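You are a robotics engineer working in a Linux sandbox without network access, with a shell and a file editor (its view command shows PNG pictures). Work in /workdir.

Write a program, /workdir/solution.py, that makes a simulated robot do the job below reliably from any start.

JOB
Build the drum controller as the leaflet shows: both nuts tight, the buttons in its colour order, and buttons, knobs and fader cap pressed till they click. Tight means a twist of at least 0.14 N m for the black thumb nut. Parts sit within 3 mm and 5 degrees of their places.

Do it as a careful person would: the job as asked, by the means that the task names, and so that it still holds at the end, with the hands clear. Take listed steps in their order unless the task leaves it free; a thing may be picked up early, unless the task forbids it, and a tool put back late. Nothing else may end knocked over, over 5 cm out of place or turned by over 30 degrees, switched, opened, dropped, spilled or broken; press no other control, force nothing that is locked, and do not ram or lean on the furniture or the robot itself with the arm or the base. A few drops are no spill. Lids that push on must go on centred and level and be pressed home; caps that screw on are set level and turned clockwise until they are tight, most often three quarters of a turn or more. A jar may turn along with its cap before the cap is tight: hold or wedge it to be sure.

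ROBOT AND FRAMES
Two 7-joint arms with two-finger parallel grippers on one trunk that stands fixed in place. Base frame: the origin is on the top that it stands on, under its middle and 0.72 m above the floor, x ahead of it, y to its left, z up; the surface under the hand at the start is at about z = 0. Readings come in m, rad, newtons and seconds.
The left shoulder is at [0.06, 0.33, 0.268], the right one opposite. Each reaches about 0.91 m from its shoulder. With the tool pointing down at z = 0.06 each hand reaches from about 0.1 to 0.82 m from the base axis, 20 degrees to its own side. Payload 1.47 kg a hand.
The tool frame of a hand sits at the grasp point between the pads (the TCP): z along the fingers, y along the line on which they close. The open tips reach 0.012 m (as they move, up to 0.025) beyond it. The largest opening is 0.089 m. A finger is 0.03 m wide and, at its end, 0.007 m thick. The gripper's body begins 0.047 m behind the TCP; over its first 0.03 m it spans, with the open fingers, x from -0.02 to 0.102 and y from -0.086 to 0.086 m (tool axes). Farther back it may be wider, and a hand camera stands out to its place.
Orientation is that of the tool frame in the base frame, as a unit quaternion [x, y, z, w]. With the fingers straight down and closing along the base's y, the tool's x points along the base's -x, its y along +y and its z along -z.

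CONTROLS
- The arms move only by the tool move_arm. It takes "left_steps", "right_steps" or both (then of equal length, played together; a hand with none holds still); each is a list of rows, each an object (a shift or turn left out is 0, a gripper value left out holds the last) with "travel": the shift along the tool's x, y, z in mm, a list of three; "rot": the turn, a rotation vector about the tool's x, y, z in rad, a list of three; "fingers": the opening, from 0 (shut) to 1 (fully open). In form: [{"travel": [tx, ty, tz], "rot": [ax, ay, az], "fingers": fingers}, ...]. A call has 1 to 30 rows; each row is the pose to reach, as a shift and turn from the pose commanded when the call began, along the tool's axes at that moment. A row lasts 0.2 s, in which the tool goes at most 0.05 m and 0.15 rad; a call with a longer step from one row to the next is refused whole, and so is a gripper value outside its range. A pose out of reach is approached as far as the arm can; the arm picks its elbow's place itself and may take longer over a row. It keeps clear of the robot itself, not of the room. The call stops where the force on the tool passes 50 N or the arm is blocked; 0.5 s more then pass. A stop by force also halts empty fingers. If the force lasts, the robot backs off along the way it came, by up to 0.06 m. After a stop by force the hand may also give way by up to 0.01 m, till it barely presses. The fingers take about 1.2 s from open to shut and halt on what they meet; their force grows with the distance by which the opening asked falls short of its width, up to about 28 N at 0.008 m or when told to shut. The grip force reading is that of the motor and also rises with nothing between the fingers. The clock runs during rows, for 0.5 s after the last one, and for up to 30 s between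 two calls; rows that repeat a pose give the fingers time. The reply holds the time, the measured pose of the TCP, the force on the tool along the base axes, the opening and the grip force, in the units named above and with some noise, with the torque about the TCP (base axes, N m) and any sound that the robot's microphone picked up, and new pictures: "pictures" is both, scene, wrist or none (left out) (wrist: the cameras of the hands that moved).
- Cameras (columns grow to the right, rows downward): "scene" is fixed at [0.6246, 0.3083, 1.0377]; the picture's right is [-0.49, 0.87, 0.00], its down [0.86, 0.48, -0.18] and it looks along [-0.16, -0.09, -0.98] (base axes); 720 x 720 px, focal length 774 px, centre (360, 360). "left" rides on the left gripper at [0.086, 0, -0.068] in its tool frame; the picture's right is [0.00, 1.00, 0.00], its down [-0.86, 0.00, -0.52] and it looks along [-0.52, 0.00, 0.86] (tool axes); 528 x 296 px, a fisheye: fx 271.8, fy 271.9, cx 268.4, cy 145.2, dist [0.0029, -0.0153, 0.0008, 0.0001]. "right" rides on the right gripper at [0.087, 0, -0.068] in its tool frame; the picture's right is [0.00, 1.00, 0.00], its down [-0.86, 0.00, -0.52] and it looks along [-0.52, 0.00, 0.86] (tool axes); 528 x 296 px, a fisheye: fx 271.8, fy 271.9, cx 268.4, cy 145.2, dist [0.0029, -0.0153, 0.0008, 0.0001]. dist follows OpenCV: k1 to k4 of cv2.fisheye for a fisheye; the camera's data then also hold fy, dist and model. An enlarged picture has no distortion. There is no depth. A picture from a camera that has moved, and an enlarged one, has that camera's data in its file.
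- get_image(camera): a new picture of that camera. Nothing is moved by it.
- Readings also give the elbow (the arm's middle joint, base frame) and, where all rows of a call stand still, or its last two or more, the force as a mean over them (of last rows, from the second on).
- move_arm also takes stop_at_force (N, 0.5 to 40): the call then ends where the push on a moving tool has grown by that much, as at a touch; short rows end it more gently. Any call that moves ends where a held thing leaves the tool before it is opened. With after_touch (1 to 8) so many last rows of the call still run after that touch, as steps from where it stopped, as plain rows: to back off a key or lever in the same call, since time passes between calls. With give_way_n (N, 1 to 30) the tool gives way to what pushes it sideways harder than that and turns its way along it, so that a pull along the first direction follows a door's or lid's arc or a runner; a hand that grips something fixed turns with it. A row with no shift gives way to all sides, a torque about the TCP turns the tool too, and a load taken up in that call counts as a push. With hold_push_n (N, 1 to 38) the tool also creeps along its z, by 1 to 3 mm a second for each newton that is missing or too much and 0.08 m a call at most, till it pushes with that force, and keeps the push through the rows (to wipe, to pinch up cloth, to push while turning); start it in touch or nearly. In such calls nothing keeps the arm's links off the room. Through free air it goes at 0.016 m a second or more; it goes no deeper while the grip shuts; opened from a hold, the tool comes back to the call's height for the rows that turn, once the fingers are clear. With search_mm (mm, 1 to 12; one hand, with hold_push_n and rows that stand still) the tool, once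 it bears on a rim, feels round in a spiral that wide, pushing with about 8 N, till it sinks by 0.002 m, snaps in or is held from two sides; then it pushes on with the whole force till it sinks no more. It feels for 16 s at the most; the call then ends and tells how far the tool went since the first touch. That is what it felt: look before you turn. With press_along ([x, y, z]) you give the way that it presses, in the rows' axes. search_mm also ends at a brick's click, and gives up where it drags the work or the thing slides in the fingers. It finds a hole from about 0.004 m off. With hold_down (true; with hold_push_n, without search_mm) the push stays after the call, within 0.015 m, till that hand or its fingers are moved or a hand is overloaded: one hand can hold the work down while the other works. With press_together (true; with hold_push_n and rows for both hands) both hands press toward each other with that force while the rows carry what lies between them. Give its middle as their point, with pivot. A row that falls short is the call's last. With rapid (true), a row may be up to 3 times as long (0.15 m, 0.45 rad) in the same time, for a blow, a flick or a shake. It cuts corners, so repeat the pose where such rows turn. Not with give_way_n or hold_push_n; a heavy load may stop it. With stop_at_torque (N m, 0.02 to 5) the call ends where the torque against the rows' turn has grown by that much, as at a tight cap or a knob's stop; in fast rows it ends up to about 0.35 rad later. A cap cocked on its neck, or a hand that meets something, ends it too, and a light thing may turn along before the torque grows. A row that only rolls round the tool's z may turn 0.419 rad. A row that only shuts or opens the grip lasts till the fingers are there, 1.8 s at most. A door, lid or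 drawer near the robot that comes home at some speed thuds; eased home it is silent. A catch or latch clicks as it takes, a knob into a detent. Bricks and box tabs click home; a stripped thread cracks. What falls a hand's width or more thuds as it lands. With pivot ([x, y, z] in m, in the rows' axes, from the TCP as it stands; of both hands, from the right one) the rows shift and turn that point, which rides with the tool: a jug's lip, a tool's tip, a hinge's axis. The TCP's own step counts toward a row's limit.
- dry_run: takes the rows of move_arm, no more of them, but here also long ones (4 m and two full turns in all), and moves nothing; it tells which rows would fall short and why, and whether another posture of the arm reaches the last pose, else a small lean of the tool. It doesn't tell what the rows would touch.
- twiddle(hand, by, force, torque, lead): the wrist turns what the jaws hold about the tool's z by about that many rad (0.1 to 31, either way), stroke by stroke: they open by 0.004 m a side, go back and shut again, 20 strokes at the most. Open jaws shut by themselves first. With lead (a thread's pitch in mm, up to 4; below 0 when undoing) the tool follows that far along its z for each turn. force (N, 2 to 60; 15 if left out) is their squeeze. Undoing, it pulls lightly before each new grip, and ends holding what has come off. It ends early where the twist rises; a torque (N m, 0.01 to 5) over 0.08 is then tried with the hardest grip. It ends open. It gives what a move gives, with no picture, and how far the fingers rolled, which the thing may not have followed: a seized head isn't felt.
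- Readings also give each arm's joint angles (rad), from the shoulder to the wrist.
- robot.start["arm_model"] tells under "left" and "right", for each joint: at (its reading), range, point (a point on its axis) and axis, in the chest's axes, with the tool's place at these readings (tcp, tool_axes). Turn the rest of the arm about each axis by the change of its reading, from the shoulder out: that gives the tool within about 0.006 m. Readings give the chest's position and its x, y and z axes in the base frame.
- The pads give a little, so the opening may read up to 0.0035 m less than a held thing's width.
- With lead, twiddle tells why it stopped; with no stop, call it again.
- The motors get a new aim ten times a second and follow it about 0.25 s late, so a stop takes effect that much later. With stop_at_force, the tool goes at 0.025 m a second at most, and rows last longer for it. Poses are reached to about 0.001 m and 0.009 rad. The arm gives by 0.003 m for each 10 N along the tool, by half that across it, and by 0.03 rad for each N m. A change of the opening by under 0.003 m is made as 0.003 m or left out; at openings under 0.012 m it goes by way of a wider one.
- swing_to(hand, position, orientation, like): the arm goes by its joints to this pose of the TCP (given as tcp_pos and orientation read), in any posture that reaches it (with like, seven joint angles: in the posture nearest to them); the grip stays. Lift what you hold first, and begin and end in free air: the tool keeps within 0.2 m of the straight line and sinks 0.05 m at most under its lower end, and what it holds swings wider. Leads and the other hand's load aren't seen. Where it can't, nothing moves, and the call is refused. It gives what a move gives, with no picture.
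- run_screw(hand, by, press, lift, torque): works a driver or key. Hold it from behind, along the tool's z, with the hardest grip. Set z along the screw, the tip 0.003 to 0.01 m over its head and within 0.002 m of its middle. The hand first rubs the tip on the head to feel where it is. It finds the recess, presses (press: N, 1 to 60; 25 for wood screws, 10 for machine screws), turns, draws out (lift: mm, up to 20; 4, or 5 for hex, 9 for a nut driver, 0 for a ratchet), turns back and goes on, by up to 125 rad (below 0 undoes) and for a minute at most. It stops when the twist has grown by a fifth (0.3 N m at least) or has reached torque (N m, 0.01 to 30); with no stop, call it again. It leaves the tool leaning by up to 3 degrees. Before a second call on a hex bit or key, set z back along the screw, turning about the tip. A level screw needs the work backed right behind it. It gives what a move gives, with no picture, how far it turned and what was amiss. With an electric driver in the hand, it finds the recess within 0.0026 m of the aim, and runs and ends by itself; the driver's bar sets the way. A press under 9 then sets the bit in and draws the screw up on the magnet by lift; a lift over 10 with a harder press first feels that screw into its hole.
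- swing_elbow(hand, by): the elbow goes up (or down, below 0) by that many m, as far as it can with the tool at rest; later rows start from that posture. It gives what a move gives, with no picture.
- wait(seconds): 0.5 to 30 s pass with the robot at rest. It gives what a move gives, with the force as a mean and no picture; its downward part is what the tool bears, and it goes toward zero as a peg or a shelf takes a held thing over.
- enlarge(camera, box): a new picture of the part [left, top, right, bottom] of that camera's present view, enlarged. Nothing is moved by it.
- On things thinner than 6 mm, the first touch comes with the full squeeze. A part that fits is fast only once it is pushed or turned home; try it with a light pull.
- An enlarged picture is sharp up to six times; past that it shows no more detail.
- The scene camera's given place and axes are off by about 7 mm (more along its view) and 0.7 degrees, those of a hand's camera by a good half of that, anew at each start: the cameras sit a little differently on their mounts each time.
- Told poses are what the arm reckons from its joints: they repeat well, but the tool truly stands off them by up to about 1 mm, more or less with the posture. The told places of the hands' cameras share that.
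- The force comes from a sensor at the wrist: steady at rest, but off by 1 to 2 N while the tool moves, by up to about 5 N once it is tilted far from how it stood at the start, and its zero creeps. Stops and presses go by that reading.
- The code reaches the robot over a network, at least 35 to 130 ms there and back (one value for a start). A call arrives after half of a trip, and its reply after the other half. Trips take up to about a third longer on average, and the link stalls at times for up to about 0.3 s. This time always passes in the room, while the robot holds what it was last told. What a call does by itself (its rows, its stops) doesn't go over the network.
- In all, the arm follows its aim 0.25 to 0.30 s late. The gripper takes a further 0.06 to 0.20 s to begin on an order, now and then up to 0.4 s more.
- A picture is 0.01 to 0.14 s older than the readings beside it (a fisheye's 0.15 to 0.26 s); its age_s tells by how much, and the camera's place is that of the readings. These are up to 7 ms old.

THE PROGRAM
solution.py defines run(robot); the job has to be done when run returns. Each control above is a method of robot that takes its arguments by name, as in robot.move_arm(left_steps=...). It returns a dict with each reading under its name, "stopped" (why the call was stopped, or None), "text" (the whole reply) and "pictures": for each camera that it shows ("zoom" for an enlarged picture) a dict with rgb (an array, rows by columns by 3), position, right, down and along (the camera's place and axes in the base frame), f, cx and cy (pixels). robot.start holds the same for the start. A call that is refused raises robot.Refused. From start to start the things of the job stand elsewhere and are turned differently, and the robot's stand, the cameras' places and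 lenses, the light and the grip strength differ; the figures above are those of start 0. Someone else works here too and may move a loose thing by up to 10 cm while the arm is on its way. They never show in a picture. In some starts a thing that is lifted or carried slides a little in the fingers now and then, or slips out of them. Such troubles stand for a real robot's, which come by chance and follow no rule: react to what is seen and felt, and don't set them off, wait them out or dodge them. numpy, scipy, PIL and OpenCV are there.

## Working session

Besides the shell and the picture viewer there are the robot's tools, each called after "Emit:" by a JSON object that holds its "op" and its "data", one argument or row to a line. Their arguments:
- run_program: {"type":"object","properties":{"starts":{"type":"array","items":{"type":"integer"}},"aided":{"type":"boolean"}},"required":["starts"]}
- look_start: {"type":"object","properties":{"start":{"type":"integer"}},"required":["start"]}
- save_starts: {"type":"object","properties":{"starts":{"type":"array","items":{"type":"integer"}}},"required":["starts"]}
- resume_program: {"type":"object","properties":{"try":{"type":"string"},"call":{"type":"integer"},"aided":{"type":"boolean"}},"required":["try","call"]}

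Start 0 reads:
time_s: 0.0
left_tcp_pos: [0.4317, 0.3788, 0.271]
left_orientation: [0.0, 1.0, 0.0, 0.0]
left_wrist_force: [0.0, 0.0, 0.0]
left_moment: [0.0, 0.0, 0.0]
left_width: 0.0888
left_finger_force: 0.1
left_joint angles: [-1.107, -0.532, 0.808, 2.244, 0.389, 1.304, 2.662]
left_elbow: [0.041, 0.2079, 0.5389]
right_tcp_pos: [0.4614, -0.0361, 0.268]
right_orientation: [0.0, 1.0, 0.0, 0.0]
right_wrist_force: [0.0, 0.0, 0.0]
right_moment: [0.0, 0.0, 0.0]
right_width: 0.0888
right_finger_force: 0.0
right_joint angles: [0.525, 0.07, 0.112, 1.843, -0.009, 1.229, -2.503]
right_elbow: [0.1202, -0.289, 0.5572]
chest position: [-0.0, 0.0001, 0.2679]
chest axes: [[1.0, 0.0, 0.0], [0.0, 1.0, 0.0], [0.0, 0.0, 1.0]]
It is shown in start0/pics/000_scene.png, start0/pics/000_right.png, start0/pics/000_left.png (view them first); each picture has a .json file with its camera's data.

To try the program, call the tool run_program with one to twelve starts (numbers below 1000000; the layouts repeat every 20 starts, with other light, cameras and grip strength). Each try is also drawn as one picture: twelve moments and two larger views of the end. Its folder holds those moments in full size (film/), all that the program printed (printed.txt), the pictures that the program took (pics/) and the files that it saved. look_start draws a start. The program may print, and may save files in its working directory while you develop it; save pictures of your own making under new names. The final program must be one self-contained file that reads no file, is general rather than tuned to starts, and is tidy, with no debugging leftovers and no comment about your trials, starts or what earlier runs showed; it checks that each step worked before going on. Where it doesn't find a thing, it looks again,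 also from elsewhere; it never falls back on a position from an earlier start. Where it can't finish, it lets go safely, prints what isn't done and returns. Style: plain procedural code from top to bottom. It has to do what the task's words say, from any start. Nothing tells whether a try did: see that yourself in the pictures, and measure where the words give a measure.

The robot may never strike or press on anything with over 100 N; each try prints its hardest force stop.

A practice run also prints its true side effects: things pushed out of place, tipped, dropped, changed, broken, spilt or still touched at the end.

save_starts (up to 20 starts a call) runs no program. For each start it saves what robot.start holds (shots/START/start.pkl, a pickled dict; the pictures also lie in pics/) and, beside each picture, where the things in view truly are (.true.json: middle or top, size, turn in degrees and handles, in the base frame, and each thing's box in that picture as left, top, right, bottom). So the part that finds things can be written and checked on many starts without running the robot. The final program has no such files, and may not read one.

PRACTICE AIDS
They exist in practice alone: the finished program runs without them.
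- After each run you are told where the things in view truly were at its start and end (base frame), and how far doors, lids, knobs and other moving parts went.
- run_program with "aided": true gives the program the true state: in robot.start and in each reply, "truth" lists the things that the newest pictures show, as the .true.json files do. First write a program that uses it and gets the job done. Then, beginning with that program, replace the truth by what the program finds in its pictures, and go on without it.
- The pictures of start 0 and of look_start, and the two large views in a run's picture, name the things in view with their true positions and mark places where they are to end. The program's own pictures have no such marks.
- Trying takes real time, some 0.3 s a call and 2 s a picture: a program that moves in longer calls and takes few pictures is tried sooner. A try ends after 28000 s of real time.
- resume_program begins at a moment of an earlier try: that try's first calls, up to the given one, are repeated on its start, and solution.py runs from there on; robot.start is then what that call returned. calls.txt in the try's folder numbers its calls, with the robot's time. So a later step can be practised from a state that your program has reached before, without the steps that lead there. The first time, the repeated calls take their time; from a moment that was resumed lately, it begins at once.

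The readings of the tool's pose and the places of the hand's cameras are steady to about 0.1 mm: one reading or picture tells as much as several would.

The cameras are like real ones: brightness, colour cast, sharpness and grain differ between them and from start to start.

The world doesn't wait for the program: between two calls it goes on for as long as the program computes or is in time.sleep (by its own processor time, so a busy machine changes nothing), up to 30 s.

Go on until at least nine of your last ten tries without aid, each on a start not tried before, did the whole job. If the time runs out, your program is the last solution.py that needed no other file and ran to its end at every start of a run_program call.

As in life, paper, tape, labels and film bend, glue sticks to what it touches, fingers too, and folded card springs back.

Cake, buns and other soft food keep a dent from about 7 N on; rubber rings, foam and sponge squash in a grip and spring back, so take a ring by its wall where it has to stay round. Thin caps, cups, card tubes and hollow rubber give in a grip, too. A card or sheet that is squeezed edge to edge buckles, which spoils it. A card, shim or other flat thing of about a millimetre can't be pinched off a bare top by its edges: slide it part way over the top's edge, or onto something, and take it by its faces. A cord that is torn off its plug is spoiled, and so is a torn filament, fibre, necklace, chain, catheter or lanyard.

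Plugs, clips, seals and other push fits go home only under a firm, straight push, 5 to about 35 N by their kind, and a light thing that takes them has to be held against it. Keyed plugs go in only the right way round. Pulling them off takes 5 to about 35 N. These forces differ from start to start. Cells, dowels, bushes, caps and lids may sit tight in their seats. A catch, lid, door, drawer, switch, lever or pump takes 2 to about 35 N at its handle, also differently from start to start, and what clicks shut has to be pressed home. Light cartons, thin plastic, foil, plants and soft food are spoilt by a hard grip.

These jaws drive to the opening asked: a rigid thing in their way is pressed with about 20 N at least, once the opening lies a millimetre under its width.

```bash
cd /workdir; ls -laR . | head -60; cat start0/pics/*.json | head -200; nproc; free -g; python3 -V
```

```text
.:
total 16
drwxr-xr-x  4 agent agent 4096 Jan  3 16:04 .
drwxr-xr-x 22 root  root  4096 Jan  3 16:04 ..
drwxr-xr-x  2 agent agent 4096 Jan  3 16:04 pics
drwxr-xr-x  3 agent agent 4096 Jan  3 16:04 start0

./pics:
total 8
drwxr-xr-x 2 agent agent 4096 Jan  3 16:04 .
drwxr-xr-x 4 agent agent 4096 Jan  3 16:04 ..

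./start0:
total 12
drwxr-xr-x 3 agent agent 4096 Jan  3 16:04 .
drwxr-xr-x 4 agent agent 4096 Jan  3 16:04 ..
drwxr-xr-x 2 agent agent 4096 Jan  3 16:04 pics

./start0/pics:
total 1292
drwxr-xr-x 2 agent agent   4096 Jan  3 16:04 .
drwxr-xr-x 3 agent agent   4096 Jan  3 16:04 ..
-rw-r--r-- 1 agent agent    269 Jan  1  1970 000_left.json
-rw-r--r-- 1 agent agent 262614 Jan  1  1970 000_left.png
-rw-r--r-- 1 agent agent    271 Jan  1  1970 000_right.json
-rw-r--r-- 1 agent agent 268419 Jan  1  1970 000_right.png
-rw-r--r-- 1 agent agent    198 Jan  1  1970 000_scene.json
-rw-r--r-- 1 agent agent 762561 Jan  1  1970 000_scene.png
{"position": [0.3449, 0.378, 0.3389], "right": [-0.0009, 1.0, 0.001], "down": [0.8551, 0.0003, 0.5185], "along": [0.5185, 0.0014, -0.8551], "f": 271.8, "cx": 268.4, "cy": 145.2, "fy": 271.9, "dist": [0.0029, -0.0153, 0.0008, 0.0001], "model": "fisheye", "age_s": 0.188}{"position": [0.3751, -0.0356, 0.335], "right": [-0.0006, 1.0, 0.0009], "down": [0.8551, 0.0001, 0.5185], "along": [0.5185, 0.0011, -0.8551], "f": 271.8, "cx": 268.4, "cy": 145.2, "fy": 271.9, "dist": [0.0029, -0.0153, 0.0008, 0.0001], "model": "fisheye", "age_s": 0.214}{"position": [0.6246, 0.3083, 1.0377], "right": [-0.4929, 0.8701, 0.0], "down": [0.8557, 0.4847, -0.1813], "along": [-0.1578, -0.0894, -0.9834], "f": 774.4, "cx": 360.0, "cy": 360.0, "age_s": 0.072}2
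               total        used        free      shared  buff/cache   available
Mem:               3           0           3           0           0           3
Swap:              0           0           0
Python 3.13.15
```

View /workdir/start0/pics/000_scene.png

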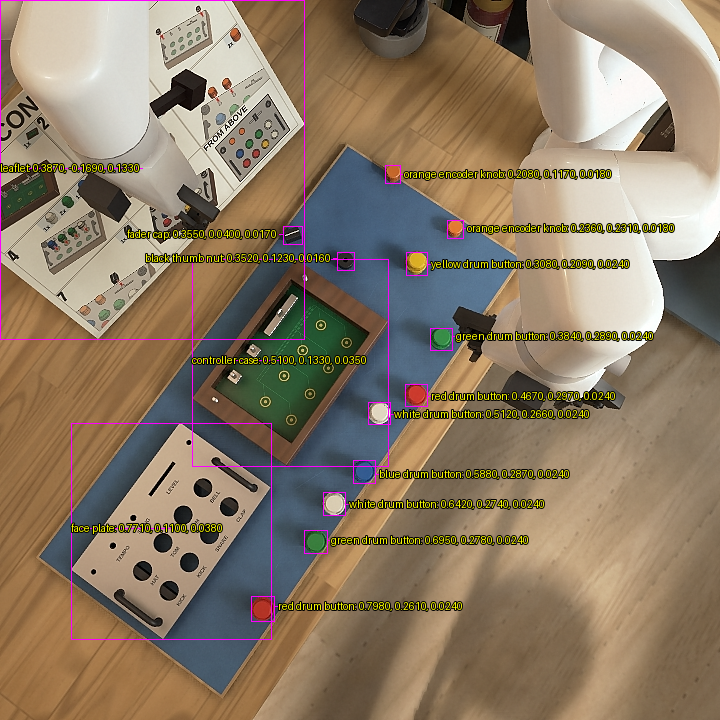

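View /workdir/start0/pics/000_right.png

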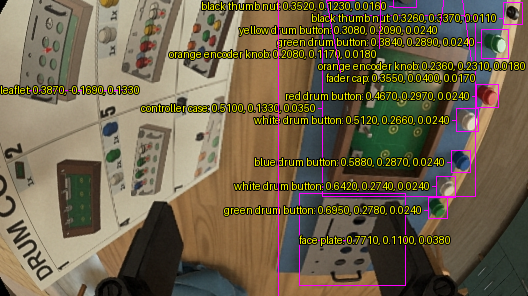

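View /workdir/start0/pics/000_left.png

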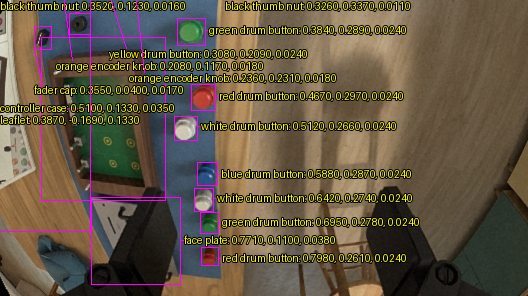

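Emit:
{"op": "save_starts", "data": {
  "starts": [0,1,2,3,4,5,6,7,8,9]
}}

```text
shots/0: start.pkl, pics/000_scene.true.json, pics/000_right.true.json, pics/000_left.true.json
shots/1: start.pkl, pics/000_scene.true.json, pics/000_right.true.json, pics/000_left.true.json
shots/2: start.pkl, pics/000_scene.true.json, pics/000_right.true.json, pics/000_left.true.json
shots/3: start.pkl, pics/000_scene.true.json, pics/000_right.true.json, pics/000_left.true.json
shots/4: start.pkl, pics/000_scene.true.json, pics/000_right.true.json, pics/000_left.true.json
shots/5: start.pkl, pics/000_scene.true.json, pics/000_right.true.json, pics/000_left.true.json
shots/6: start.pkl, pics/000_scene.true.json, pics/000_right.true.json, pics/000_left.true.json
shots/7: start.pkl, pics/000_scene.true.json, pics/000_right.true.json, pics/000_left.true.json
shots/8: start.pkl, pics/000_scene.true.json, pics/000_right.true.json, pics/000_left.true.json
shots/9: start.pkl, pics/000_scene.true.json, pics/000_right.true.json, pics/000_left.true.json
```

Emit:
{"op": "look_start", "data": {
  "start": 1
}}

```text
time_s: 0.0
left_tcp_pos: [0.376, 0.5189, 0.3398]
left_orientation: [0.0, 1.0, 0.0, 0.0]
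left_wrist_force: [0.0, 0.0, 0.0]
left_moment: [0.0, 0.0, 0.0]
left_width: 0.0887
left_finger_force: 0.2
left_joint angles: [-0.873, -0.389, 0.269, 2.089, 0.101, 1.431, 2.503]
left_elbow: [0.029, 0.272, 0.5581]
right_tcp_pos: [0.3897, 0.0338, 0.3052]
right_orientation: [-0.001, 1.0, -0.001, 0.0]
right_wrist_force: [0.0, 0.0, 0.0]
right_moment: [0.0, 0.0, 0.0]
right_width: 0.0887
right_finger_force: 0.2
right_joint angles: [0.77, 0.038, 0.066, 1.773, -0.003, 1.33, -2.306]
right_elbow: [0.1029, -0.2831, 0.5591]
chest position: [-0.0001, 0.0, 0.2681]
chest axes: [[1.0, 0.0002, 0.0], [-0.0002, 1.0, 0.0], [0.0, 0.0, 1.0]]
pictures: runs/002_start1/pics/000_scene.png, runs/002_start1/pics/000_right.png, runs/002_start1/pics/000_left.png
```

```bash
cd /workdir; ls -R shots/0; cat shots/0/pics/000_scene.true.json; echo; python3 -c "
import pickle
s=pickle.load(open('shots/0/start.pkl','rb'))
for k,v in s.items():
    if k!='pictures': print(k,v)
print({k:list(v.keys()) for k,v in s['pictures'].items()})
"
```

```text
shots/0:
pics
start.pkl

shots/0/pics:
000_left.json
000_left.png
000_left.true.json
000_right.json
000_right.png
000_right.true.json
000_scene.json
000_scene.png
000_scene.true.json
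{"time_s": 0.0, "things": [{"name": "controller case", "centre": [0.51, 0.133, 0.035], "size": [0.23, 0.15, 0.051], "yaw": 175.0, "tilt": 0, "foot_top_z": [0.009, 0.06], "box": [192, 259, 388, 466]}, {"name": "face plate", "centre": [0.771, 0.11, 0.038], "size": [0.226, 0.146, 0.03], "yaw": 175.0, "tilt": 0, "foot_top_z": [0.023, 0.054], "box": [71, 423, 271, 639]}, {"name": "black thumb nut", "centre": [0.326, 0.337, 0.011], "size": [0.022, 0.022, 0.014], "yaw": 176.0, "tilt": 90, "foot_top_z": [-0.003, 0.024]}, {"name": "black thumb nut", "centre": [0.352, 0.123, 0.016], "size": [0.022, 0.022, 0.014], "yaw": 65.0, "tilt": 0, "foot_top_z": [0.009, 0.023], "box": [337, 252, 354, 270]}, {"name": "red drum button", "centre": [0.467, 0.297, 0.024], "size": [0.029, 0.029, 0.03], "yaw": -108.0, "tilt": 0, "foot_top_z": [0.009, 0.04], "box": [405, 384, 427, 406]}, {"name": "red drum button", "centre": [0.798, 0.261, 0.024], "size": [0.029, 0.029, 0.03], "yaw": -152.0, "tilt": 0, "foot_top_z": [0.009, 0.04], "box": [251, 596, 274, 621]}, {"name": "yellow drum button", "centre": [0.308, 0.209, 0.024], "size": [0.029, 0.029, 0.03], "yaw": 6.0, "tilt": 0, "foot_top_z": [0.009, 0.04], "box": [406, 252, 427, 275]}, {"name": "white drum button", "centre": [0.642, 0.274, 0.024], "size": [0.029, 0.029, 0.03], "yaw": 155.0, "tilt": 0, "foot_top_z": [0.009, 0.04], "box": [323, 492, 345, 515]}, {"name": "blue drum button", "centre": [0.588, 0.287, 0.024], "size": [0.029, 0.029, 0.03], "yaw": 10.0, "tilt": 0, "foot_top_z": [0.009, 0.04], "box": [353, 460, 375, 483]}, {"name": "green drum button", "centre": [0.384, 0.289, 0.024], "size": [0.029, 0.029, 0.03], "yaw": 21.0, "tilt": 0, "foot_top_z": [0.009, 0.04], "box": [430, 328, 452, 350]}, {"name": "green drum button", "centre": [0.695, 0.278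, 0.024], "size": [0.029, 0.029, 0.03], "yaw": -141.0, "tilt": 0, "foot_top_z": [0.009, 0.04], "box": [304, 530, 327, 553]}, {"name": "white drum button", "centre": [0.512, 0.266, 0.024], "size": [0.029, 0.029, 0.03], "yaw": 175.0, "tilt": 0, "foot_top_z": [0.009, 0.04], "box": [368, 402, 390, 424]}, {"name": "orange encoder knob", "centre": [0.208, 0.117, 0.018], "size": [0.02, 0.02, 0.017], "yaw": 126.0, "tilt": 0, "foot_top_z": [0.009, 0.026], "box": [385, 165, 400, 183]}, {"name": "orange encoder knob", "centre": [0.236, 0.231, 0.018], "size": [0.02, 0.02, 0.017], "yaw": 108.0, "tilt": 0, "foot_top_z": [0.009, 0.026], "box": [447, 220, 463, 238]}, {"name": "fader cap", "centre": [0.355, 0.04, 0.017], "size": [0.014, 0.022, 0.015], "yaw": -129.0, "tilt": 0, "foot_top_z": [0.009, 0.024], "box": [283, 226, 302, 244]}, {"name": "leaflet", "centre": [0.387, -0.169, 0.133], "size": [0.42, 0.193, 0.265], "yaw": 169.0, "tilt": 0, "foot_top_z": [0.0, 0.265], "box": [0, 0, 304, 339]}]}
stopped None
text time_s: 0.0
left_tcp_pos: [0.4317, 0.3788, 0.271]
left_orientation: [0.0, 1.0, 0.0, 0.0]
left_wrist_force: [0.0, 0.0, 0.0]
left_moment: [0.0, 0.0, 0.0]
left_width: 0.0888
left_finger_force: 0.1
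left_joint angles: [-1.107, -0.532, 0.808, 2.244, 0.389, 1.304, 2.662]
left_elbow: [0.041, 0.2079, 0.5389]
right_tcp_pos: [0.4614, -0.0361, 0.268]
right_orientation: [0.0, 1.0, 0.0, 0.0]
right_wrist_force: [0.0, 0.0, 0.0]
right_moment: [0.0, 0.0, 0.0]
right_width: 0.0888
right_finger_force: 0.0
right_joint angles: [0.525, 0.07, 0.112, 1.843, -0.009, 1.229, -2.503]
right_elbow: [0.1202, -0.289, 0.5572]
chest position: [-0.0, 0.0001, 0.2679]
chest axes: [[1.0, 0.0, 0.0], [0.0, 1.0, 0.0], [0.0, 0.0, 1.0]]
time_s 0.0
left_tcp_pos [0.4317, 0.3788, 0.271]
left_orientation [0.0, 1.0, 0.0, 0.0]
left_wrist_force [0.0, 0.0, 0.0]
left_moment [0.0, 0.0, 0.0]
left_width 0.0888
left_finger_force 0.1
left_joint angles [-1.107, -0.532, 0.808, 2.244, 0.389, 1.304, 2.662]
left_elbow [0.041, 0.2079, 0.5389]
right_tcp_pos [0.4614, -0.0361, 0.268]
right_orientation [0.0, 1.0, 0.0, 0.0]
right_wrist_force [0.0, 0.0, 0.0]
right_moment [0.0, 0.0, 0.0]
right_width 0.0888
right_finger_force 0.0
right_joint angles [0.525, 0.07, 0.112, 1.843, -0.009, 1.229, -2.503]
right_elbow [0.1202, -0.289, 0.5572]
chest position [-0.0, 0.0001, 0.2679]
chest axes [[1.0, 0.0, 0.0], [0.0, 1.0, 0.0], [0.0, 0.0, 1.0]]
arm_model {'left': {'at': [-1.10671, -0.5318, 0.80756, 2.24414, 0.38956, 1.30428, 2.66093], 'range': [[-3.05433, 3.05433], [-2.02458, 2.05949], [-3.05433, 3.05433], [-0.05236, 3.15905], [-3.05433, 3.05433], [-1.65806, 3.10669], [-3.05433, 3.05433]], 'point': [[0.06, 0.33, 0.0], [0.06, 0.33, 0.0], [-0.0065, 0.1971, 0.2526], [0.0414, 0.2081, 0.271], [0.3647, 0.3437, 0.2499], [0.3647, 0.3437, 0.2499], [0.432, 0.3789, 0.1529]], 'axis': [[0.0, 0.0, -1.0], [-0.8942, 0.4476, 0.0], [0.227, 0.4534, -0.8619], [-0.3394, 0.8664, 0.3664], [-0.8551, -0.4465, 0.2635], [-0.4628, 0.8865, 0.0], [0.0001, 0.0001, 1.0]], 'slides':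 [False, False, False, False, False, False, False], 'tcp': [0.432, 0.3789, 0.0031], 'tool_axes': [[-1.0, -0.0004, 0.0001], [-0.0004, 1.0, -0.0001], [-0.0001, -0.0001, -1.0]]}, 'right': {'at': [0.52482, 0.06999, 0.11083, 1.84307, -0.0082, 1.22889, -2.5035], 'range': [[-3.05433, 3.05433], [-2.02458, 2.05949], [-3.05433, 3.05433], [-0.05236, 3.15905], [-3.05433, 3.05433], [-1.65806, 3.10669], [-3.05433, 3.05433]], 'point': [[0.06, -0.33, 0.0], [0.06, -0.33, 0.0], [0.0778, -0.3197, 0.2923], [0.1199, -0.2886, 0.2887], [0.4003, -0.0814, 0.2469], [0.4003, -0.0814, 0.2469], [0.4613, -0.0361, 0.1499]], 'axis': [[0.0, 0.0, 1.0], [-0.5011, 0.8654, 0.0], [0.0606, 0.0351, 0.9975], [-0.5936, 0.8048, 0.0077], [0.7567, 0.5613, -0.3352], [-0.5958, 0.8031, 0.0], [0.0001, 0.0, -1.0]], 'slides': [False, False, False, False, False, False, False], 'tcp': [0.4614, -0.0361, 0.0001], 'tool_axes': [[-1.0, -0.0001, -0.0001], [-0.0001, 1.0, 0.0], [0.0001, 0.0, -1.0]]}}
{'scene': ['position', 'right', 'down', 'along', 'f', 'cx', 'cy', 'age_s', 'rgb'], 'right': ['position', 'right', 'down', 'along', 'f', 'cx', 'cy', 'fy', 'dist', 'model', 'age_s', 'rgb'], 'left': ['position', 'right', 'down', 'along', 'f', 'cx', 'cy', 'fy', 'dist', 'model', 'age_s', 'rgb']}
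```

View /workdir/runs/002_start1/pics/000_scene.png

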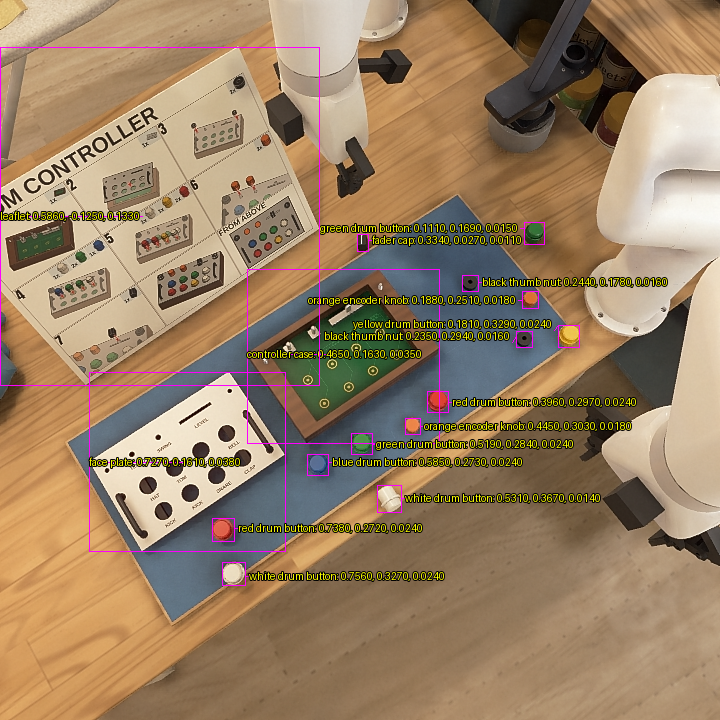

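Emit:
{"op": "save_starts", "data": {
  "starts": [10,11,12,13,14,15,16,17,18,19]
}}

```text
shots/10: start.pkl, pics/000_scene.true.json, pics/000_right.true.json, pics/000_left.true.json
shots/11: start.pkl, pics/000_scene.true.json, pics/000_right.true.json, pics/000_left.true.json
shots/12: start.pkl, pics/000_scene.true.json, pics/000_right.true.json, pics/000_left.true.json
shots/13: start.pkl, pics/000_scene.true.json, pics/000_right.true.json, pics/000_left.true.json
shots/14: start.pkl, pics/000_scene.true.json, pics/000_right.true.json, pics/000_left.true.json
shots/15: start.pkl, pics/000_scene.true.json, pics/000_right.true.json, pics/000_left.true.json
shots/16: start.pkl, pics/000_scene.true.json, pics/000_right.true.json, pics/000_left.true.json
shots/17: start.pkl, pics/000_scene.true.json, pics/000_right.true.json, pics/000_left.true.json
shots/18: start.pkl, pics/000_scene.true.json, pics/000_right.true.json, pics/000_left.true.json
shots/19: start.pkl, pics/000_scene.true.json, pics/000_right.true.json, pics/000_left.true.json
```

```bash
cd /workdir; cat > survey.py <<'E'
import json
for s in range(20):
    th={}
    t=json.load(open(f'shots/{s}/pics/000_scene.true.json'))['things']
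    print('---',s, len(t))
    for x in t:
        print('  %-22s'%x['name'],x['centre'],x['size'],x['yaw'],x['tilt'],x['foot_top_z'], '' if 'box' in x else 'NOBOX', {k:v for k,v in x.items() if k not in('name','centre','size','yaw','tilt','foot_top_z','box')})
E
python3 survey.py | head -190
```

```text
--- 0 16
  controller case        [0.51, 0.133, 0.035] [0.23, 0.15, 0.051] 175.0 0 [0.009, 0.06]  {}
  face plate             [0.771, 0.11, 0.038] [0.226, 0.146, 0.03] 175.0 0 [0.023, 0.054]  {}
  black thumb nut        [0.326, 0.337, 0.011] [0.022, 0.022, 0.014] 176.0 90 [-0.003, 0.024] NOBOX {}
  black thumb nut        [0.352, 0.123, 0.016] [0.022, 0.022, 0.014] 65.0 0 [0.009, 0.023]  {}
  red drum button        [0.467, 0.297, 0.024] [0.029, 0.029, 0.03] -108.0 0 [0.009, 0.04]  {}
  red drum button        [0.798, 0.261, 0.024] [0.029, 0.029, 0.03] -152.0 0 [0.009, 0.04]  {}
  yellow drum button     [0.308, 0.209, 0.024] [0.029, 0.029, 0.03] 6.0 0 [0.009, 0.04]  {}
  white drum button      [0.642, 0.274, 0.024] [0.029, 0.029, 0.03] 155.0 0 [0.009, 0.04]  {}
  blue drum button       [0.588, 0.287, 0.024] [0.029, 0.029, 0.03] 10.0 0 [0.009, 0.04]  {}
  green drum button      [0.384, 0.289, 0.024] [0.029, 0.029, 0.03] 21.0 0 [0.009, 0.04]  {}
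  green drum button      [0.695, 0.278, 0.024] [0.029, 0.029, 0.03] -141.0 0 [0.009, 0.04]  {}
  white drum button      [0.512, 0.266, 0.024] [0.029, 0.029, 0.03] 175.0 0 [0.009, 0.04]  {}
  orange encoder knob    [0.208, 0.117, 0.018] [0.02, 0.02, 0.017] 126.0 0 [0.009, 0.026]  {}
  orange encoder knob    [0.236, 0.231, 0.018] [0.02, 0.02, 0.017] 108.0 0 [0.009, 0.026]  {}
  fader cap              [0.355, 0.04, 0.017] [0.014, 0.022, 0.015] -129.0 0 [0.009, 0.024]  {}
  leaflet                [0.387, -0.169, 0.133] [0.42, 0.193, 0.265] 169.0 0 [0.0, 0.265]  {}
--- 1 16
  controller case        [0.465, 0.163, 0.035] [0.23, 0.15, 0.051] 179.0 0 [0.009, 0.06]  {}
  face plate             [0.727, 0.161, 0.038] [0.226, 0.146, 0.03] 179.0 0 [0.023, 0.054]  {}
  black thumb nut        [0.235, 0.294, 0.016] [0.022, 0.022, 0.014] 99.0 0 [0.009, 0.023]  {}
  black thumb nut        [0.244, 0.178, 0.016] [0.022, 0.022, 0.014] -133.0 0 [0.009, 0.023]  {}
  red drum button        [0.396, 0.297, 0.024] [0.029, 0.029, 0.03] 179.0 0 [0.009, 0.04]  {}
  red drum button        [0.738, 0.272, 0.024] [0.029, 0.029, 0.03] 113.0 0 [0.009, 0.04]  {}
  yellow drum button     [0.181, 0.329, 0.024] [0.029, 0.029, 0.03] -144.0 0 [0.009, 0.04]  {}
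  white drum button      [0.531, 0.367, 0.014] [0.029, 0.029, 0.03] -173.0 82 [-0.008, 0.036]  {}
  blue drum button       [0.585, 0.273, 0.024] [0.029, 0.029, 0.03] 66.0 0 [0.009, 0.04]  {}
  green drum button      [0.111, 0.169, 0.015] [0.029, 0.029, 0.03] 58.0 0 [0.0, 0.031]  {}
  green drum button      [0.519, 0.284, 0.024] [0.029, 0.029, 0.03] 74.0 0 [0.009, 0.04]  {}
  white drum button      [0.756, 0.327, 0.024] [0.029, 0.029, 0.03] 163.0 0 [0.009, 0.04]  {}
  orange encoder knob    [0.188, 0.251, 0.018] [0.02, 0.02, 0.017] -104.0 0 [0.009, 0.026]  {}
  orange encoder knob    [0.445, 0.303, 0.018] [0.02, 0.02, 0.017] 1.0 0 [0.009, 0.026]  {}
  fader cap              [0.334, 0.027, 0.011] [0.014, 0.022, 0.015] -34.0 18 [0.0, 0.022]  {}
  leaflet                [0.586, -0.125, 0.133] [0.42, 0.193, 0.265] -178.0 0 [0.0, 0.265]  {}
--- 2 16
  controller case        [0.492, 0.131, 0.035] [0.23, 0.15, 0.051] -104.0 0 [0.009, 0.06]  {}
  face plate             [0.713, 0.113, 0.038] [0.226, 0.146, 0.03] 171.0 0 [0.023, 0.054]  {}
  black thumb nut        [0.149, 0.245, 0.011] [0.022, 0.022, 0.014] 81.0 90 [-0.005, 0.026]  {}
  black thumb nut        [0.254, 0.153, 0.016] [0.022, 0.022, 0.014] -6.0 0 [0.009, 0.023]  {}
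  red drum button        [0.264, 0.234, 0.024] [0.029, 0.029, 0.03] 117.0 0 [0.009, 0.04]  {}
  red drum button        [0.752, 0.255, 0.024] [0.029, 0.029, 0.03] 134.0 0 [0.009, 0.04]  {}
  yellow drum button     [0.322, 0.304, 0.024] [0.029, 0.029, 0.03] 19.0 0 [0.009, 0.04]  {}
  white drum button      [0.387, 0.22, 0.024] [0.029, 0.029, 0.03] -45.0 0 [0.009, 0.04]  {}
  blue drum button       [0.651, 0.273, 0.024] [0.029, 0.029, 0.03] 62.0 0 [0.009, 0.04]  {}
  green drum button      [0.22, 0.3, 0.024] [0.029, 0.029, 0.03] -129.0 0 [0.009, 0.04]  {}
  green drum button      [0.517, 0.34, 0.014] [0.029, 0.029, 0.03] -176.0 82 [-0.005, 0.033]  {}
  white drum button      [0.467, 0.289, 0.024] [0.029, 0.029, 0.03] 171.0 0 [0.009, 0.04]  {}
  orange encoder knob    [0.35, 0.162, 0.018] [0.02, 0.02, 0.017] -79.0 0 [0.009, 0.026]  {}
  orange encoder knob    [0.263, 0.355, 0.018] [0.02, 0.02, 0.017] -179.0 0 [0.009, 0.026]  {}
  fader cap              [0.346, 0.072, 0.017] [0.014, 0.022, 0.015] -139.0 0 [0.009, 0.024]  {}
  leaflet                [0.569, -0.16, 0.133] [0.42, 0.193, 0.265] 165.0 0 [0.0, 0.265]  {}
--- 3 16
  controller case        [0.513, 0.127, 0.035] [0.23, 0.15, 0.051] 174.0 0 [0.009, 0.06]  {}
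  face plate             [0.773, 0.098, 0.038] [0.226, 0.146, 0.03] 174.0 0 [0.023, 0.054]  {}
  black thumb nut        [0.335, 0.265, 0.016] [0.022, 0.022, 0.014] -47.0 0 [0.009, 0.023]  {}
  black thumb nut        [0.193, 0.22, 0.007] [0.022, 0.022, 0.014] 104.0 0 [0.0, 0.014]  {}
  red drum button        [0.479, 0.254, 0.024] [0.029, 0.029, 0.03] 0.0 0 [0.009, 0.04]  {}
  red drum button        [0.864, 0.199, 0.024] [0.029, 0.029, 0.03] -162.0 0 [0.009, 0.04]  {}
  yellow drum button     [0.217, 0.129, 0.024] [0.029, 0.029, 0.03] 165.0 0 [0.009, 0.04]  {}
  white drum button      [0.752, 0.244, 0.024] [0.029, 0.029, 0.03] 68.0 0 [0.009, 0.04]  {}
  blue drum button       [0.577, 0.254, 0.024] [0.029, 0.029, 0.03] 174.0 0 [0.009, 0.04]  {}
  green drum button      [0.273, 0.183, 0.024] [0.029, 0.029, 0.03] -173.0 0 [0.009, 0.04]  {}
  green drum button      [0.68, 0.256, 0.024] [0.029, 0.029, 0.03] -10.0 0 [0.009, 0.04]  {}
  white drum button      [0.23, 0.276, 0.024] [0.029, 0.029, 0.03] 55.0 0 [0.009, 0.04]  {}
  orange encoder knob    [0.374, 0.182, 0.018] [0.02, 0.02, 0.017] -156.0 0 [0.009, 0.026]  {}
  orange encoder knob    [0.27, 0.321, 0.018] [0.02, 0.02, 0.017] 110.0 0 [0.009, 0.026]  {}
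  fader cap              [0.442, 0.03, 0.017] [0.014, 0.022, 0.015] 47.0 0 [0.009, 0.024]  {}
  leaflet                [0.481, -0.151, 0.133] [0.42, 0.193, 0.265] -179.0 0 [0.0, 0.265]  {}
--- 4 16
  controller case        [0.447, 0.228, 0.035] [0.23, 0.15, 0.051] -179.0 0 [0.009, 0.06]  {}
  face plate             [0.709, 0.234, 0.038] [0.226, 0.146, 0.03] -179.0 0 [0.023, 0.054]  {}
  black thumb nut        [0.168, 0.351, 0.016] [0.022, 0.022, 0.014] 179.0 0 [0.009, 0.023]  {}
  black thumb nut        [0.245, 0.387, 0.016] [0.022, 0.022, 0.014] 121.0 0 [0.009, 0.023]  {}
  red drum button        [0.63, 0.35, 0.024] [0.029, 0.029, 0.03] 0.0 0 [0.009, 0.04]  {}
  red drum button        [0.599, 0.424, 0.014] [0.029, 0.029, 0.03] 3.0 82 [-0.008, 0.036]  {}
  yellow drum button     [0.321, 0.357, 0.024] [0.029, 0.029, 0.03] 97.0 0 [0.009, 0.04]  {}
  white drum button      [0.518, 0.339, 0.024] [0.029, 0.029, 0.03] -143.0 0 [0.009, 0.04]  {}
  blue drum button       [0.313, 0.419, 0.014] [0.029, 0.029, 0.03] -143.0 82 [-0.005, 0.033]  {}
  green drum button      [0.403, 0.431, 0.014] [0.029, 0.029, 0.03] 142.0 82 [-0.005, 0.033]  {}
  green drum button      [0.676, 0.432, 0.014] [0.029, 0.029, 0.03] -170.0 82 [-0.008, 0.036]  {}
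  white drum button      [0.237, 0.242, 0.024] [0.029, 0.029, 0.03] 5.0 0 [0.009, 0.04]  {}
  orange encoder knob    [0.214, 0.329, 0.018] [0.02, 0.02, 0.017] -87.0 0 [0.009, 0.026]  {}
  orange encoder knob    [0.174, 0.19, 0.018] [0.02, 0.02, 0.017] 66.0 0 [0.009, 0.026]  {}
  fader cap              [0.318, 0.123, 0.017] [0.014, 0.022, 0.015] 43.0 0 [0.009, 0.024]  {}
  leaflet                [0.544, -0.064, 0.133] [0.42, 0.193, 0.265] -177.0 0 [0.0, 0.265]  {}
--- 5 16
  controller case        [0.492, 0.161, 0.035] [0.23, 0.15, 0.051] 177.0 0 [0.009, 0.06]  {}
  face plate             [0.753, 0.15, 0.038] [0.226, 0.146, 0.03] 177.0 0 [0.023, 0.054]  {}
  black thumb nut        [0.287, 0.268, 0.016] [0.022, 0.022, 0.014] 119.0 0 [0.009, 0.023]  {}
  black thumb nut        [0.229, 0.169, 0.016] [0.022, 0.022, 0.014] 35.0 0 [0.009, 0.023]  {}
  red drum button        [0.309, 0.15, 0.024] [0.029, 0.029, 0.03] -59.0 0 [0.009, 0.04]  {}
  red drum button        [0.77, 0.257, 0.024] [0.029, 0.029, 0.03] -94.0 0 [0.009, 0.04]  {}
  yellow drum button     [0.211, 0.245, 0.024] [0.029, 0.029, 0.03] 76.0 0 [0.009, 0.04]  {}
  white drum button      [0.558, 0.279, 0.024] [0.029, 0.029, 0.03] 180.0 0 [0.009, 0.04]  {}
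  blue drum button       [0.438, 0.363, 0.014] [0.029, 0.029, 0.03] 108.0 81 [-0.003, 0.031]  {}
  green drum button      [0.217, 0.293, 0.024] [0.029, 0.029, 0.03] -174.0 0 [0.009, 0.04]  {}
  green drum button      [0.618, 0.36, 0.014] [0.029, 0.029, 0.03] 167.0 82 [-0.008, 0.036]  {}
  white drum button      [0.664, 0.352, 0.014] [0.029, 0.029, 0.03] -168.0 82 [-0.008, 0.036]  {}
  orange encoder knob    [0.327, 0.228, 0.018] [0.02, 0.02, 0.017] 165.0 0 [0.009, 0.026]  {}
  orange encoder knob    [0.403, 0.354, 0.01] [0.02, 0.02, 0.017] 1.0 90 [-0.004, 0.024]  {}
  fader cap              [0.427, 0.053, 0.017] [0.014, 0.022, 0.015] -105.0 0 [0.009, 0.024]  {}
  leaflet                [0.492, -0.129, 0.133] [0.42, 0.193, 0.265] 163.0 0 [0.0, 0.265]  {}
--- 6 16
  controller case        [0.469, 0.222, 0.035] [0.23, 0.15, 0.051] -175.0 0 [0.009, 0.06]  {}
  face plate             [0.73, 0.245, 0.038] [0.226, 0.146, 0.03] -175.0 0 [0.023, 0.054]  {}
  black thumb nut        [0.207, 0.195, 0.016] [0.022, 0.022, 0.014] 27.0 0 [0.009, 0.023]  {}
  black thumb nut        [0.177, 0.33, 0.016] [0.022, 0.022, 0.014] -146.0 0 [0.009, 0.023] NOBOX {}
  red drum button        [0.381, 0.406, 0.014] [0.029, 0.029, 0.03] -165.0 82 [-0.008, 0.036]  {}
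  red drum button        [0.671, 0.357, 0.024] [0.029, 0.029, 0.03] -170.0 0 [0.009, 0.04]  {}
  yellow drum button     [0.298, 0.215, 0.024] [0.029, 0.029, 0.03] 99.0 0 [0.009, 0.04]  {}
  white drum button      [0.589, 0.338, 0.024] [0.029, 0.029, 0.03] 82.0 0 [0.009, 0.04]  {}
  blue drum button       [0.707, 0.41, 0.024] [0.029, 0.029, 0.03] -78.0 0 [0.009, 0.04]  {}
  green drum button      [0.181, 0.271, 0.024] [0.029, 0.029, 0.03] -155.0 0 [0.009, 0.04]  {}
  green drum button      [0.741, 0.355, 0.024] [0.029, 0.029, 0.03] -139.0 0 [0.009, 0.04]  {}
  white drum button      [0.532, 0.424, 0.014] [0.029, 0.029, 0.03] -26.0 82 [-0.005, 0.033]  {}
  orange encoder knob    [0.226, 0.299, 0.018] [0.02, 0.02, 0.017] -33.0 0 [0.009, 0.026]  {}
  orange encoder knob    [0.24, 0.262, 0.018] [0.02, 0.02, 0.017] -98.0 0 [0.009, 0.026]  {}
  fader cap              [0.401, 0.104, 0.017] [0.014, 0.022, 0.015] -132.0 0 [0.009, 0.024]  {}
  leaflet                [0.518, -0.048, 0.133] [0.42, 0.193, 0.265] -167.0 0 [0.0, 0.265]  {}
--- 7 16
  controller case        [0.489, 0.215, 0.035] [0.23, 0.15, 0.051] -175.0 0 [0.009, 0.06]  {}
  face plate             [0.75, 0.237, 0.038] [0.226, 0.146, 0.03] -175.0 0 [0.023, 0.054]  {}
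  black thumb nut        [0.314, 0.255, 0.016] [0.022, 0.022, 0.014] -175.0 0 [0.009, 0.023]  {}
  black thumb nut        [0.155, 0.229, 0.007] [0.022, 0.022, 0.014] -150.0 0 [0.0, 0.014]  {}
  red drum button        [0.318, 0.206, 0.024] [0.029, 0.029, 0.03] -127.0 0 [0.009, 0.04]  {}
  red drum button        [0.753, 0.405, 0.024] [0.029, 0.029, 0.03] 107.0 0 [0.009, 0.04]  {}
  yellow drum button     [0.251, 0.354, 0.024] [0.029, 0.029, 0.03] 54.0 0 [0.009, 0.04]  {}
  white drum button      [0.468, 0.384, 0.024] [0.029, 0.029, 0.03] 156.0 0 [0.009, 0.04]  {}
  blue drum button       [0.292, 0.296, 0.024] [0.029, 0.029, 0.03] 94.0 0 [0.009, 0.04]  {}
  green drum button      [0.409, 0.409, 0.014] [0.029, 0.029, 0.03] 12.0 81 [-0.006, 0.034]  {}
  green drum button      [0.77, 0.349, 0.024] [0.029, 0.029, 0.03] -128.0 0 [0.009, 0.04]  {}
  white drum button      [0.644, 0.368, 0.024] [0.029, 0.029, 0.03] 145.0 0 [0.009, 0.04]  {}
  orange encoder knob    [0.512, 0.407, 0.009] [0.02, 0.02, 0.017] 97.0 0 [0.0, 0.017]  {}
  orange encoder knob    [0.238, 0.17, 0.018] [0.02, 0.02, 0.017] -25.0 0 [0.009, 0.026]  {}
  fader cap              [0.354, 0.097, 0.017] [0.014, 0.022, 0.015] -113.0 0 [0.009, 0.024]  {}
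  leaflet                [0.616, -0.057, 0.133] [0.42, 0.193, 0.265] -170.0 0 [0.0, 0.265]  {}
--- 8 16
  controller case        [0.524, 0.14, 0.035] [0.23, 0.15, 0.051] 172.0 0 [0.009, 0.06]  {}
  face plate             [0.783, 0.103, 0.038] [0.226, 0.146, 0.03] 172.0 0 [0.023, 0.054]  {}
  black thumb nut        [0.277, 0.315, 0.016] [0.022, 0.022, 0.014] -132.0 0 [0.009, 0.023]  {}
  black thumb nut        [0.48, 0.338, 0.011] [0.022, 0.022, 0.014] 175.0 90 [-0.003, 0.024]  {}
  red drum button        [0.393, 0.312, 0.024] [0.029, 0.029, 0.03] 77.0 0 [0.009, 0.04]  {}
  red drum button        [0.808, 0.217, 0.024] [0.029, 0.029, 0.03] -119.0 0 [0.009, 0.04]  {}
  yellow drum button     [0.258, 0.146, 0.024] [0.029, 0.029, 0.03] -5.0 0 [0.009, 0.04]  {}
  white drum button      [0.647, 0.243, 0.024] [0.029, 0.029, 0.03] 103.0 0 [0.009, 0.04]  {}
  blue drum button       [0.604, 0.281, 0.024] [0.029, 0.029, 0.03] 175.0 0 [0.009, 0.04]  {}
  green drum button      [0.723, 0.318, 0.014] [0.029, 0.029, 0.03] 172.0 82 [-0.005, 0.033]  {}
  green drum button      [0.868, 0.26, 0.024] [0.029, 0.029, 0.03] -89.0 0 [0.009, 0.04]  {}
  white drum button      [0.546, 0.3, 0.024] [0.029, 0.029, 0.03] 170.0 0 [0.009, 0.04]  {}
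  orange encoder knob    [0.369, 0.26, 0.018] [0.02, 0.02, 0.017] 61.0 0 [0.009, 0.026]  {}
  orange encoder knob    [0.344, 0.2, 0.018] [0.02, 0.02, 0.017] -145.0 0 [0.009, 0.026]  {}
  fader cap              [0.445, 0.048, 0.017] [0.014, 0.022, 0.015] -81.0 0 [0.009, 0.024]  {}
  leaflet                [0.442, -0.151, 0.133] [0.42, 0.193, 0.265] 168.0 0 [0.0, 0.265]  {}
--- 9 16
  controller case        [0.506, 0.118, 0.035] [0.23, 0.15, 0.051] 174.0 0 [0.009, 0.06]  {}
  face plate             [0.767, 0.089, 0.038] [0.226, 0.146, 0.03] 174.0 0 [0.023, 0.054]  {}
  black thumb nut        [0.215, 0.099, 0.016] [0.022, 0.022, 0.014] -38.0 0 [0.009, 0.023]  {}
  black thumb nut        [0.375, 0.258, 0.016] [0.022, 0.022, 0.014] 96.0 0 [0.009, 0.023]  {}
  red drum button        [0.459, 0.318, 0.014] [0.029, 0.029, 0.03] -21.0 82 [-0.008, 0.036]  {}
  red drum button        [0.818, 0.219, 0.024] [0.029, 0.029, 0.03] -106.0 0 [0.009, 0.04]  {}
  yellow drum button     [0.226, 0.272, 0.024] [0.029, 0.029, 0.03] -155.0 0 [0.009, 0.04]  {}
  white drum button      [0.726, 0.241, 0.024] [0.029, 0.029, 0.03] 162.0 0 [0.009, 0.04]  {}
  blue drum button       [0.24, 0.207, 0.024] [0.029, 0.029, 0.03] -110.0 0 [0.009, 0.04]  {}
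  green drum button      [0.335, 0.192, 0.024] [0.029, 0.029, 0.03] 14.0 0 [0.009, 0.04]  {}
  green drum button      [0.41, 0.296, 0.024] [0.029, 0.029, 0.03] -105.0 0 [0.009, 0.04]  {}
  white drum button      [0.637, 0.226, 0.024] [0.029, 0.029, 0.03] 78.0 0 [0.009, 0.04]  {}
  orange encoder knob    [0.284, 0.341, 0.01] [0.02, 0.02, 0.017] -179.0 86 [-0.004, 0.023]  {}
  orange encoder knob    [0.239, 0.141, 0.018] [0.02, 0.02, 0.017] 144.0 0 [0.009, 0.026]  {}
  fader cap              [0.287, 0.093, 0.017] [0.014, 0.022, 0.015] 134.0 0 [0.009, 0.024]  {}
  leaflet                [0.451, -0.168, 0.133] [0.42, 0.193, 0.265] 178.0 0 [0.0, 0.265]  {}
--- 10 16
  controller case        [0.483, 0.17, 0.035] [0.23, 0.15, 0.051] 180.0 0 [0.009, 0.06]  {}
  face plate             [0.745, 0.167, 0.038] [0.226, 0.146, 0.03] 180.0 0 [0.023, 0.054]  {}
  black thumb nut        [0.246, 0.182, 0.016] [0.022, 0.022, 0.014] 73.0 0 [0.009, 0.023]  {}
  black thumb nut        [0.293, 0.193, 0.016] [0.022, 0.022, 0.014] 108.0 0 [0.009, 0.023]  {}
  red drum button        [0.271, 0.368, 0.014] [0.029, 0.029, 0.03] 170.0 82 [-0.005, 0.033]  {}
  red drum button        [0.517, 0.364, 0.015] [0.029, 0.029, 0.03] 20.0 0 [0.0, 0.031]  {}
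  yellow drum button     [0.184, 0.181, 0.024] [0.029, 0.029, 0.03] -12.0 0 [0.009, 0.04]  {}
  white drum button      [0.586, 0.358, 0.014] [0.029, 0.029, 0.03] -12.0 82 [-0.008, 0.036]  {}
  blue drum button       [0.354, 0.288, 0.024] [0.029, 0.029, 0.03] -73.0 0 [0.009, 0.04]  {}
  green drum button      [0.668, 0.311, 0.024] [0.029, 0.029, 0.03] 69.0 0 [0.009, 0.04]  {}
  green drum button      [0.822, 0.276, 0.024] [0.029, 0.029, 0.03] 144.0 0 [0.009, 0.04]  {}
  white drum button      [0.466, 0.278, 0.024] [0.029, 0.029, 0.03] -84.0 0 [0.009, 0.04]  {}
  orange encoder knob    [0.358, 0.363, 0.01] [0.02, 0.02, 0.017] -178.0 90 [-0.002, 0.022]  {}
  orange encoder knob    [0.192, 0.251, 0.018] [0.02, 0.02, 0.017] 93.0 0 [0.009, 0.026]  {}
  fader cap              [0.241, 0.131, 0.017] [0.014, 0.022, 0.015] 86.0 0 [0.009, 0.024]  {}
  leaflet                [0.405, -0.131, 0.133] [0.42, 0.193, 0.265] 171.0 0 [0.0, 0.265]  {}
--- 11 16
  controller case        [0.509, 0.138, 0.035] [0.23, 0.15, 0.051] -98.0 0 [0.009, 0.06]  {}
  face plate             [0.771, 0.16, 0.038] [0.226, 0.146, 0.03] 178.0 0 [0.023, 0.054]  {}
```

```bash
cd /workdir; python3 -c "
from PIL import Image
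import pickle
for g in range(5):
    im=Image.new('RGB',(1440,1440))
    for i in range(4):
        s=pickle.load(open(f'shots/{g*4+i}/start.pkl','rb'))
        im.paste(Image.fromarray(s['pictures']['scene']['rgb']),((i%2)*720,(i//2)*720))
    im.save(f'pics/sheet{g}.jpg',quality=92)
"
```

```text
(no output)
```

```bash
cd /workdir; python3 survey.py | tail -153 | cut -c1-120 | sed 's/{}//; s/\[0.0[0-9]*, 0.0[0-9]*, 0.0[0-9]*\] //' | grep -v 'leaflet_' | awk '!/drum button.* 0 \[0.009/ && !/knob.* 0 \[0.009/ && !/nut.* 0 \[0.009/'
```

```text
--- 11 16
  controller case        [0.509, 0.138, 0.035] [0.23, 0.15, 0.051] -98.0 0 [0.009, 0.06]  
  face plate             [0.771, 0.16, 0.038] [0.226, 0.146, 0.03] 178.0 0 [0.023, 0.054]  
  red drum button        [0.782, 0.361, 0.014] -13.0 82 [-0.008, 0.036]  
  white drum button      [0.487, 0.373, 0.014] 11.0 81 [-0.008, 0.036]  
  orange encoder knob    [0.163, 0.195, 0.009] -146.0 0 [0.0, 0.017]  
  fader cap              [0.384, 0.038, 0.011] -2.0 24 [0.0, 0.023]  
  leaflet                [0.515, -0.154, 0.133] [0.42, 0.193, 0.265] 166.0 0 [0.0, 0.265]  
--- 12 16
  controller case        [0.489, 0.21, 0.035] [0.23, 0.15, 0.051] -175.0 0 [0.009, 0.06]  
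  face plate             [0.75, 0.231, 0.038] [0.226, 0.146, 0.03] -175.0 0 [0.023, 0.054]  
  red drum button        [0.544, 0.418, 0.014] -13.0 81 [-0.008, 0.036]  
  red drum button        [0.723, 0.43, 0.014] -130.0 81 [-0.005, 0.033]  
  fader cap              [0.299, 0.139, 0.017] -175.0 0 [0.009, 0.024]  
  leaflet                [0.537, -0.065, 0.133] [0.42, 0.193, 0.265] 175.0 0 [0.0, 0.265]  
--- 13 16
  controller case        [0.551, 0.135, 0.035] [0.23, 0.15, 0.051] 169.0 0 [0.009, 0.06]  
  face plate             [0.808, 0.087, 0.038] [0.226, 0.146, 0.03] 169.0 0 [0.023, 0.054]  
  fader cap              [0.402, 0.009, 0.008] 60.0 180 [0.0, 0.015]  
  leaflet                [0.429, -0.171, 0.133] [0.42, 0.193, 0.265] 172.0 0 [0.0, 0.265]  
--- 14 16
  controller case        [0.496, 0.168, 0.035] [0.23, 0.15, 0.051] 177.0 0 [0.009, 0.06]  
  face plate             [0.757, 0.153, 0.038] [0.226, 0.146, 0.03] 177.0 0 [0.023, 0.054]  
  green drum button      [0.375, 0.367, 0.014] 5.0 82 [-0.005, 0.033]  
  green drum button      [0.522, 0.363, 0.014] 10.0 81 [-0.008, 0.036]  
  orange encoder knob    [0.139, 0.16, 0.009] -74.0 0 [0.0, 0.017]  
  fader cap              [0.279, 0.14, 0.017] -113.0 0 [0.009, 0.024]  
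  leaflet                [0.602, -0.12, 0.133] [0.42, 0.193, 0.265] -173.0 0 [0.0, 0.265]  
--- 15 16
  controller case        [0.51, 0.153, 0.035] [0.23, 0.15, 0.051] 176.0 0 [0.009, 0.06]  
  face plate             [0.771, 0.133, 0.038] [0.226, 0.146, 0.03] 176.0 0 [0.023, 0.054]  
  white drum button      [0.628, 0.345, 0.014] 141.0 82 [-0.005, 0.033]  
  green drum button      [0.76, 0.328, 0.014] -172.0 82 [-0.008, 0.036]  
  fader cap              [0.245, 0.123, 0.017] 149.0 0 [0.009, 0.024]  
  leaflet                [0.425, -0.137, 0.133] [0.42, 0.193, 0.265] 169.0 0 [0.0, 0.265]  
--- 16 16
  controller case        [0.455, 0.227, 0.035] [0.23, 0.15, 0.051] -176.0 0 [0.009, 0.06]  
  face plate             [0.716, 0.245, 0.038] [0.226, 0.146, 0.03] -176.0 0 [0.023, 0.054]  
  black thumb nut        [0.29, 0.407, 0.011] -177.0 90 [-0.004, 0.026]  
  black thumb nut        [0.141, 0.182, 0.011] 102.0 90 [-0.005, 0.026]  
  yellow drum button     [0.166, 0.401, 0.014] 12.0 81 [-0.008, 0.036]  
  white drum button      [0.377, 0.425, 0.014] -6.0 81 [-0.007, 0.034]  
  blue drum button       [0.551, 0.425, 0.014] 148.0 82 [-0.005, 0.033]  
  fader cap              [0.361, 0.081, 0.007] 138.0 90 [0.0, 0.014]  
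  leaflet                [0.521, -0.093, 0.133] [0.42, 0.193, 0.265] -157.0 0 [0.0, 0.265]  
--- 17 16
  controller case        [0.48, 0.206, 0.035] [0.23, 0.15, 0.051] -178.0 0 [0.009, 0.06]  
  face plate             [0.742, 0.217, 0.038] [0.226, 0.146, 0.03] -178.0 0 [0.023, 0.054]  
  black thumb nut        [0.241, 0.403, 0.007] 169.0 180 [0.0, 0.014]  
  white drum button      [0.695, 0.415, 0.014] -174.0 81 [-0.007, 0.035]  
  blue drum button       [0.559, 0.409, 0.014] -5.0 82 [-0.005, 0.033]  
  orange encoder knob    [0.124, 0.245, 0.009] 60.0 0 [0.0, 0.017]  
  fader cap              [0.329, 0.146, 0.017] 49.0 0 [0.009, 0.024]  
  leaflet                [0.519, -0.073, 0.133] [0.42, 0.193, 0.265] 172.0 0 [0.0, 0.265]  
--- 18 16
  controller case        [0.492, 0.111, 0.035] [0.23, 0.15, 0.051] 174.0 0 [0.009, 0.06]  
  face plate             [0.752, 0.083, 0.038] [0.226, 0.146, 0.03] 174.0 0 [0.023, 0.054]  
  blue drum button       [0.652, 0.294, 0.014] -42.0 82 [-0.005, 0.033]  
  green drum button      [0.411, 0.318, 0.015] 133.0 0 [0.0, 0.031]  
  orange encoder knob    [0.549, 0.298, 0.009] -39.0 0 [0.0, 0.017]  
  orange encoder knob    [0.18, 0.189, 0.01] -90.0 86 [-0.004, 0.023]  
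  fader cap              [0.373, 0.006, 0.017] 53.0 0 [0.009, 0.024]  
  leaflet                [0.41, -0.179, 0.133] [0.42, 0.193, 0.265] 166.0 0 [0.0, 0.265]  
--- 19 16
  controller case        [0.497, 0.154, 0.035] [0.23, 0.15, 0.051] 175.0 0 [0.009, 0.06]  
  face plate             [0.758, 0.13, 0.038] [0.226, 0.146, 0.03] 175.0 0 [0.023, 0.054]  
  black thumb nut        [0.474, 0.341, 0.009] 168.0 29 [-0.004, 0.022]  
  black thumb nut        [0.298, 0.362, 0.007] -45.0 0 [0.0, 0.014]  
  blue drum button       [0.677, 0.341, 0.014] 170.0 82 [-0.008, 0.036]  
  green drum button      [0.821, 0.317, 0.014] -7.0 82 [-0.005, 0.033]  
  orange encoder knob    [0.365, 0.366, 0.01] 161.0 86 [-0.004, 0.023]  
  fader cap              [0.347, 0.079, 0.017] -60.0 0 [0.009, 0.024]  
  leaflet                [0.461, -0.157, 0.133] [0.42, 0.193, 0.265] 179.0 0 [0.0, 0.265]  
```

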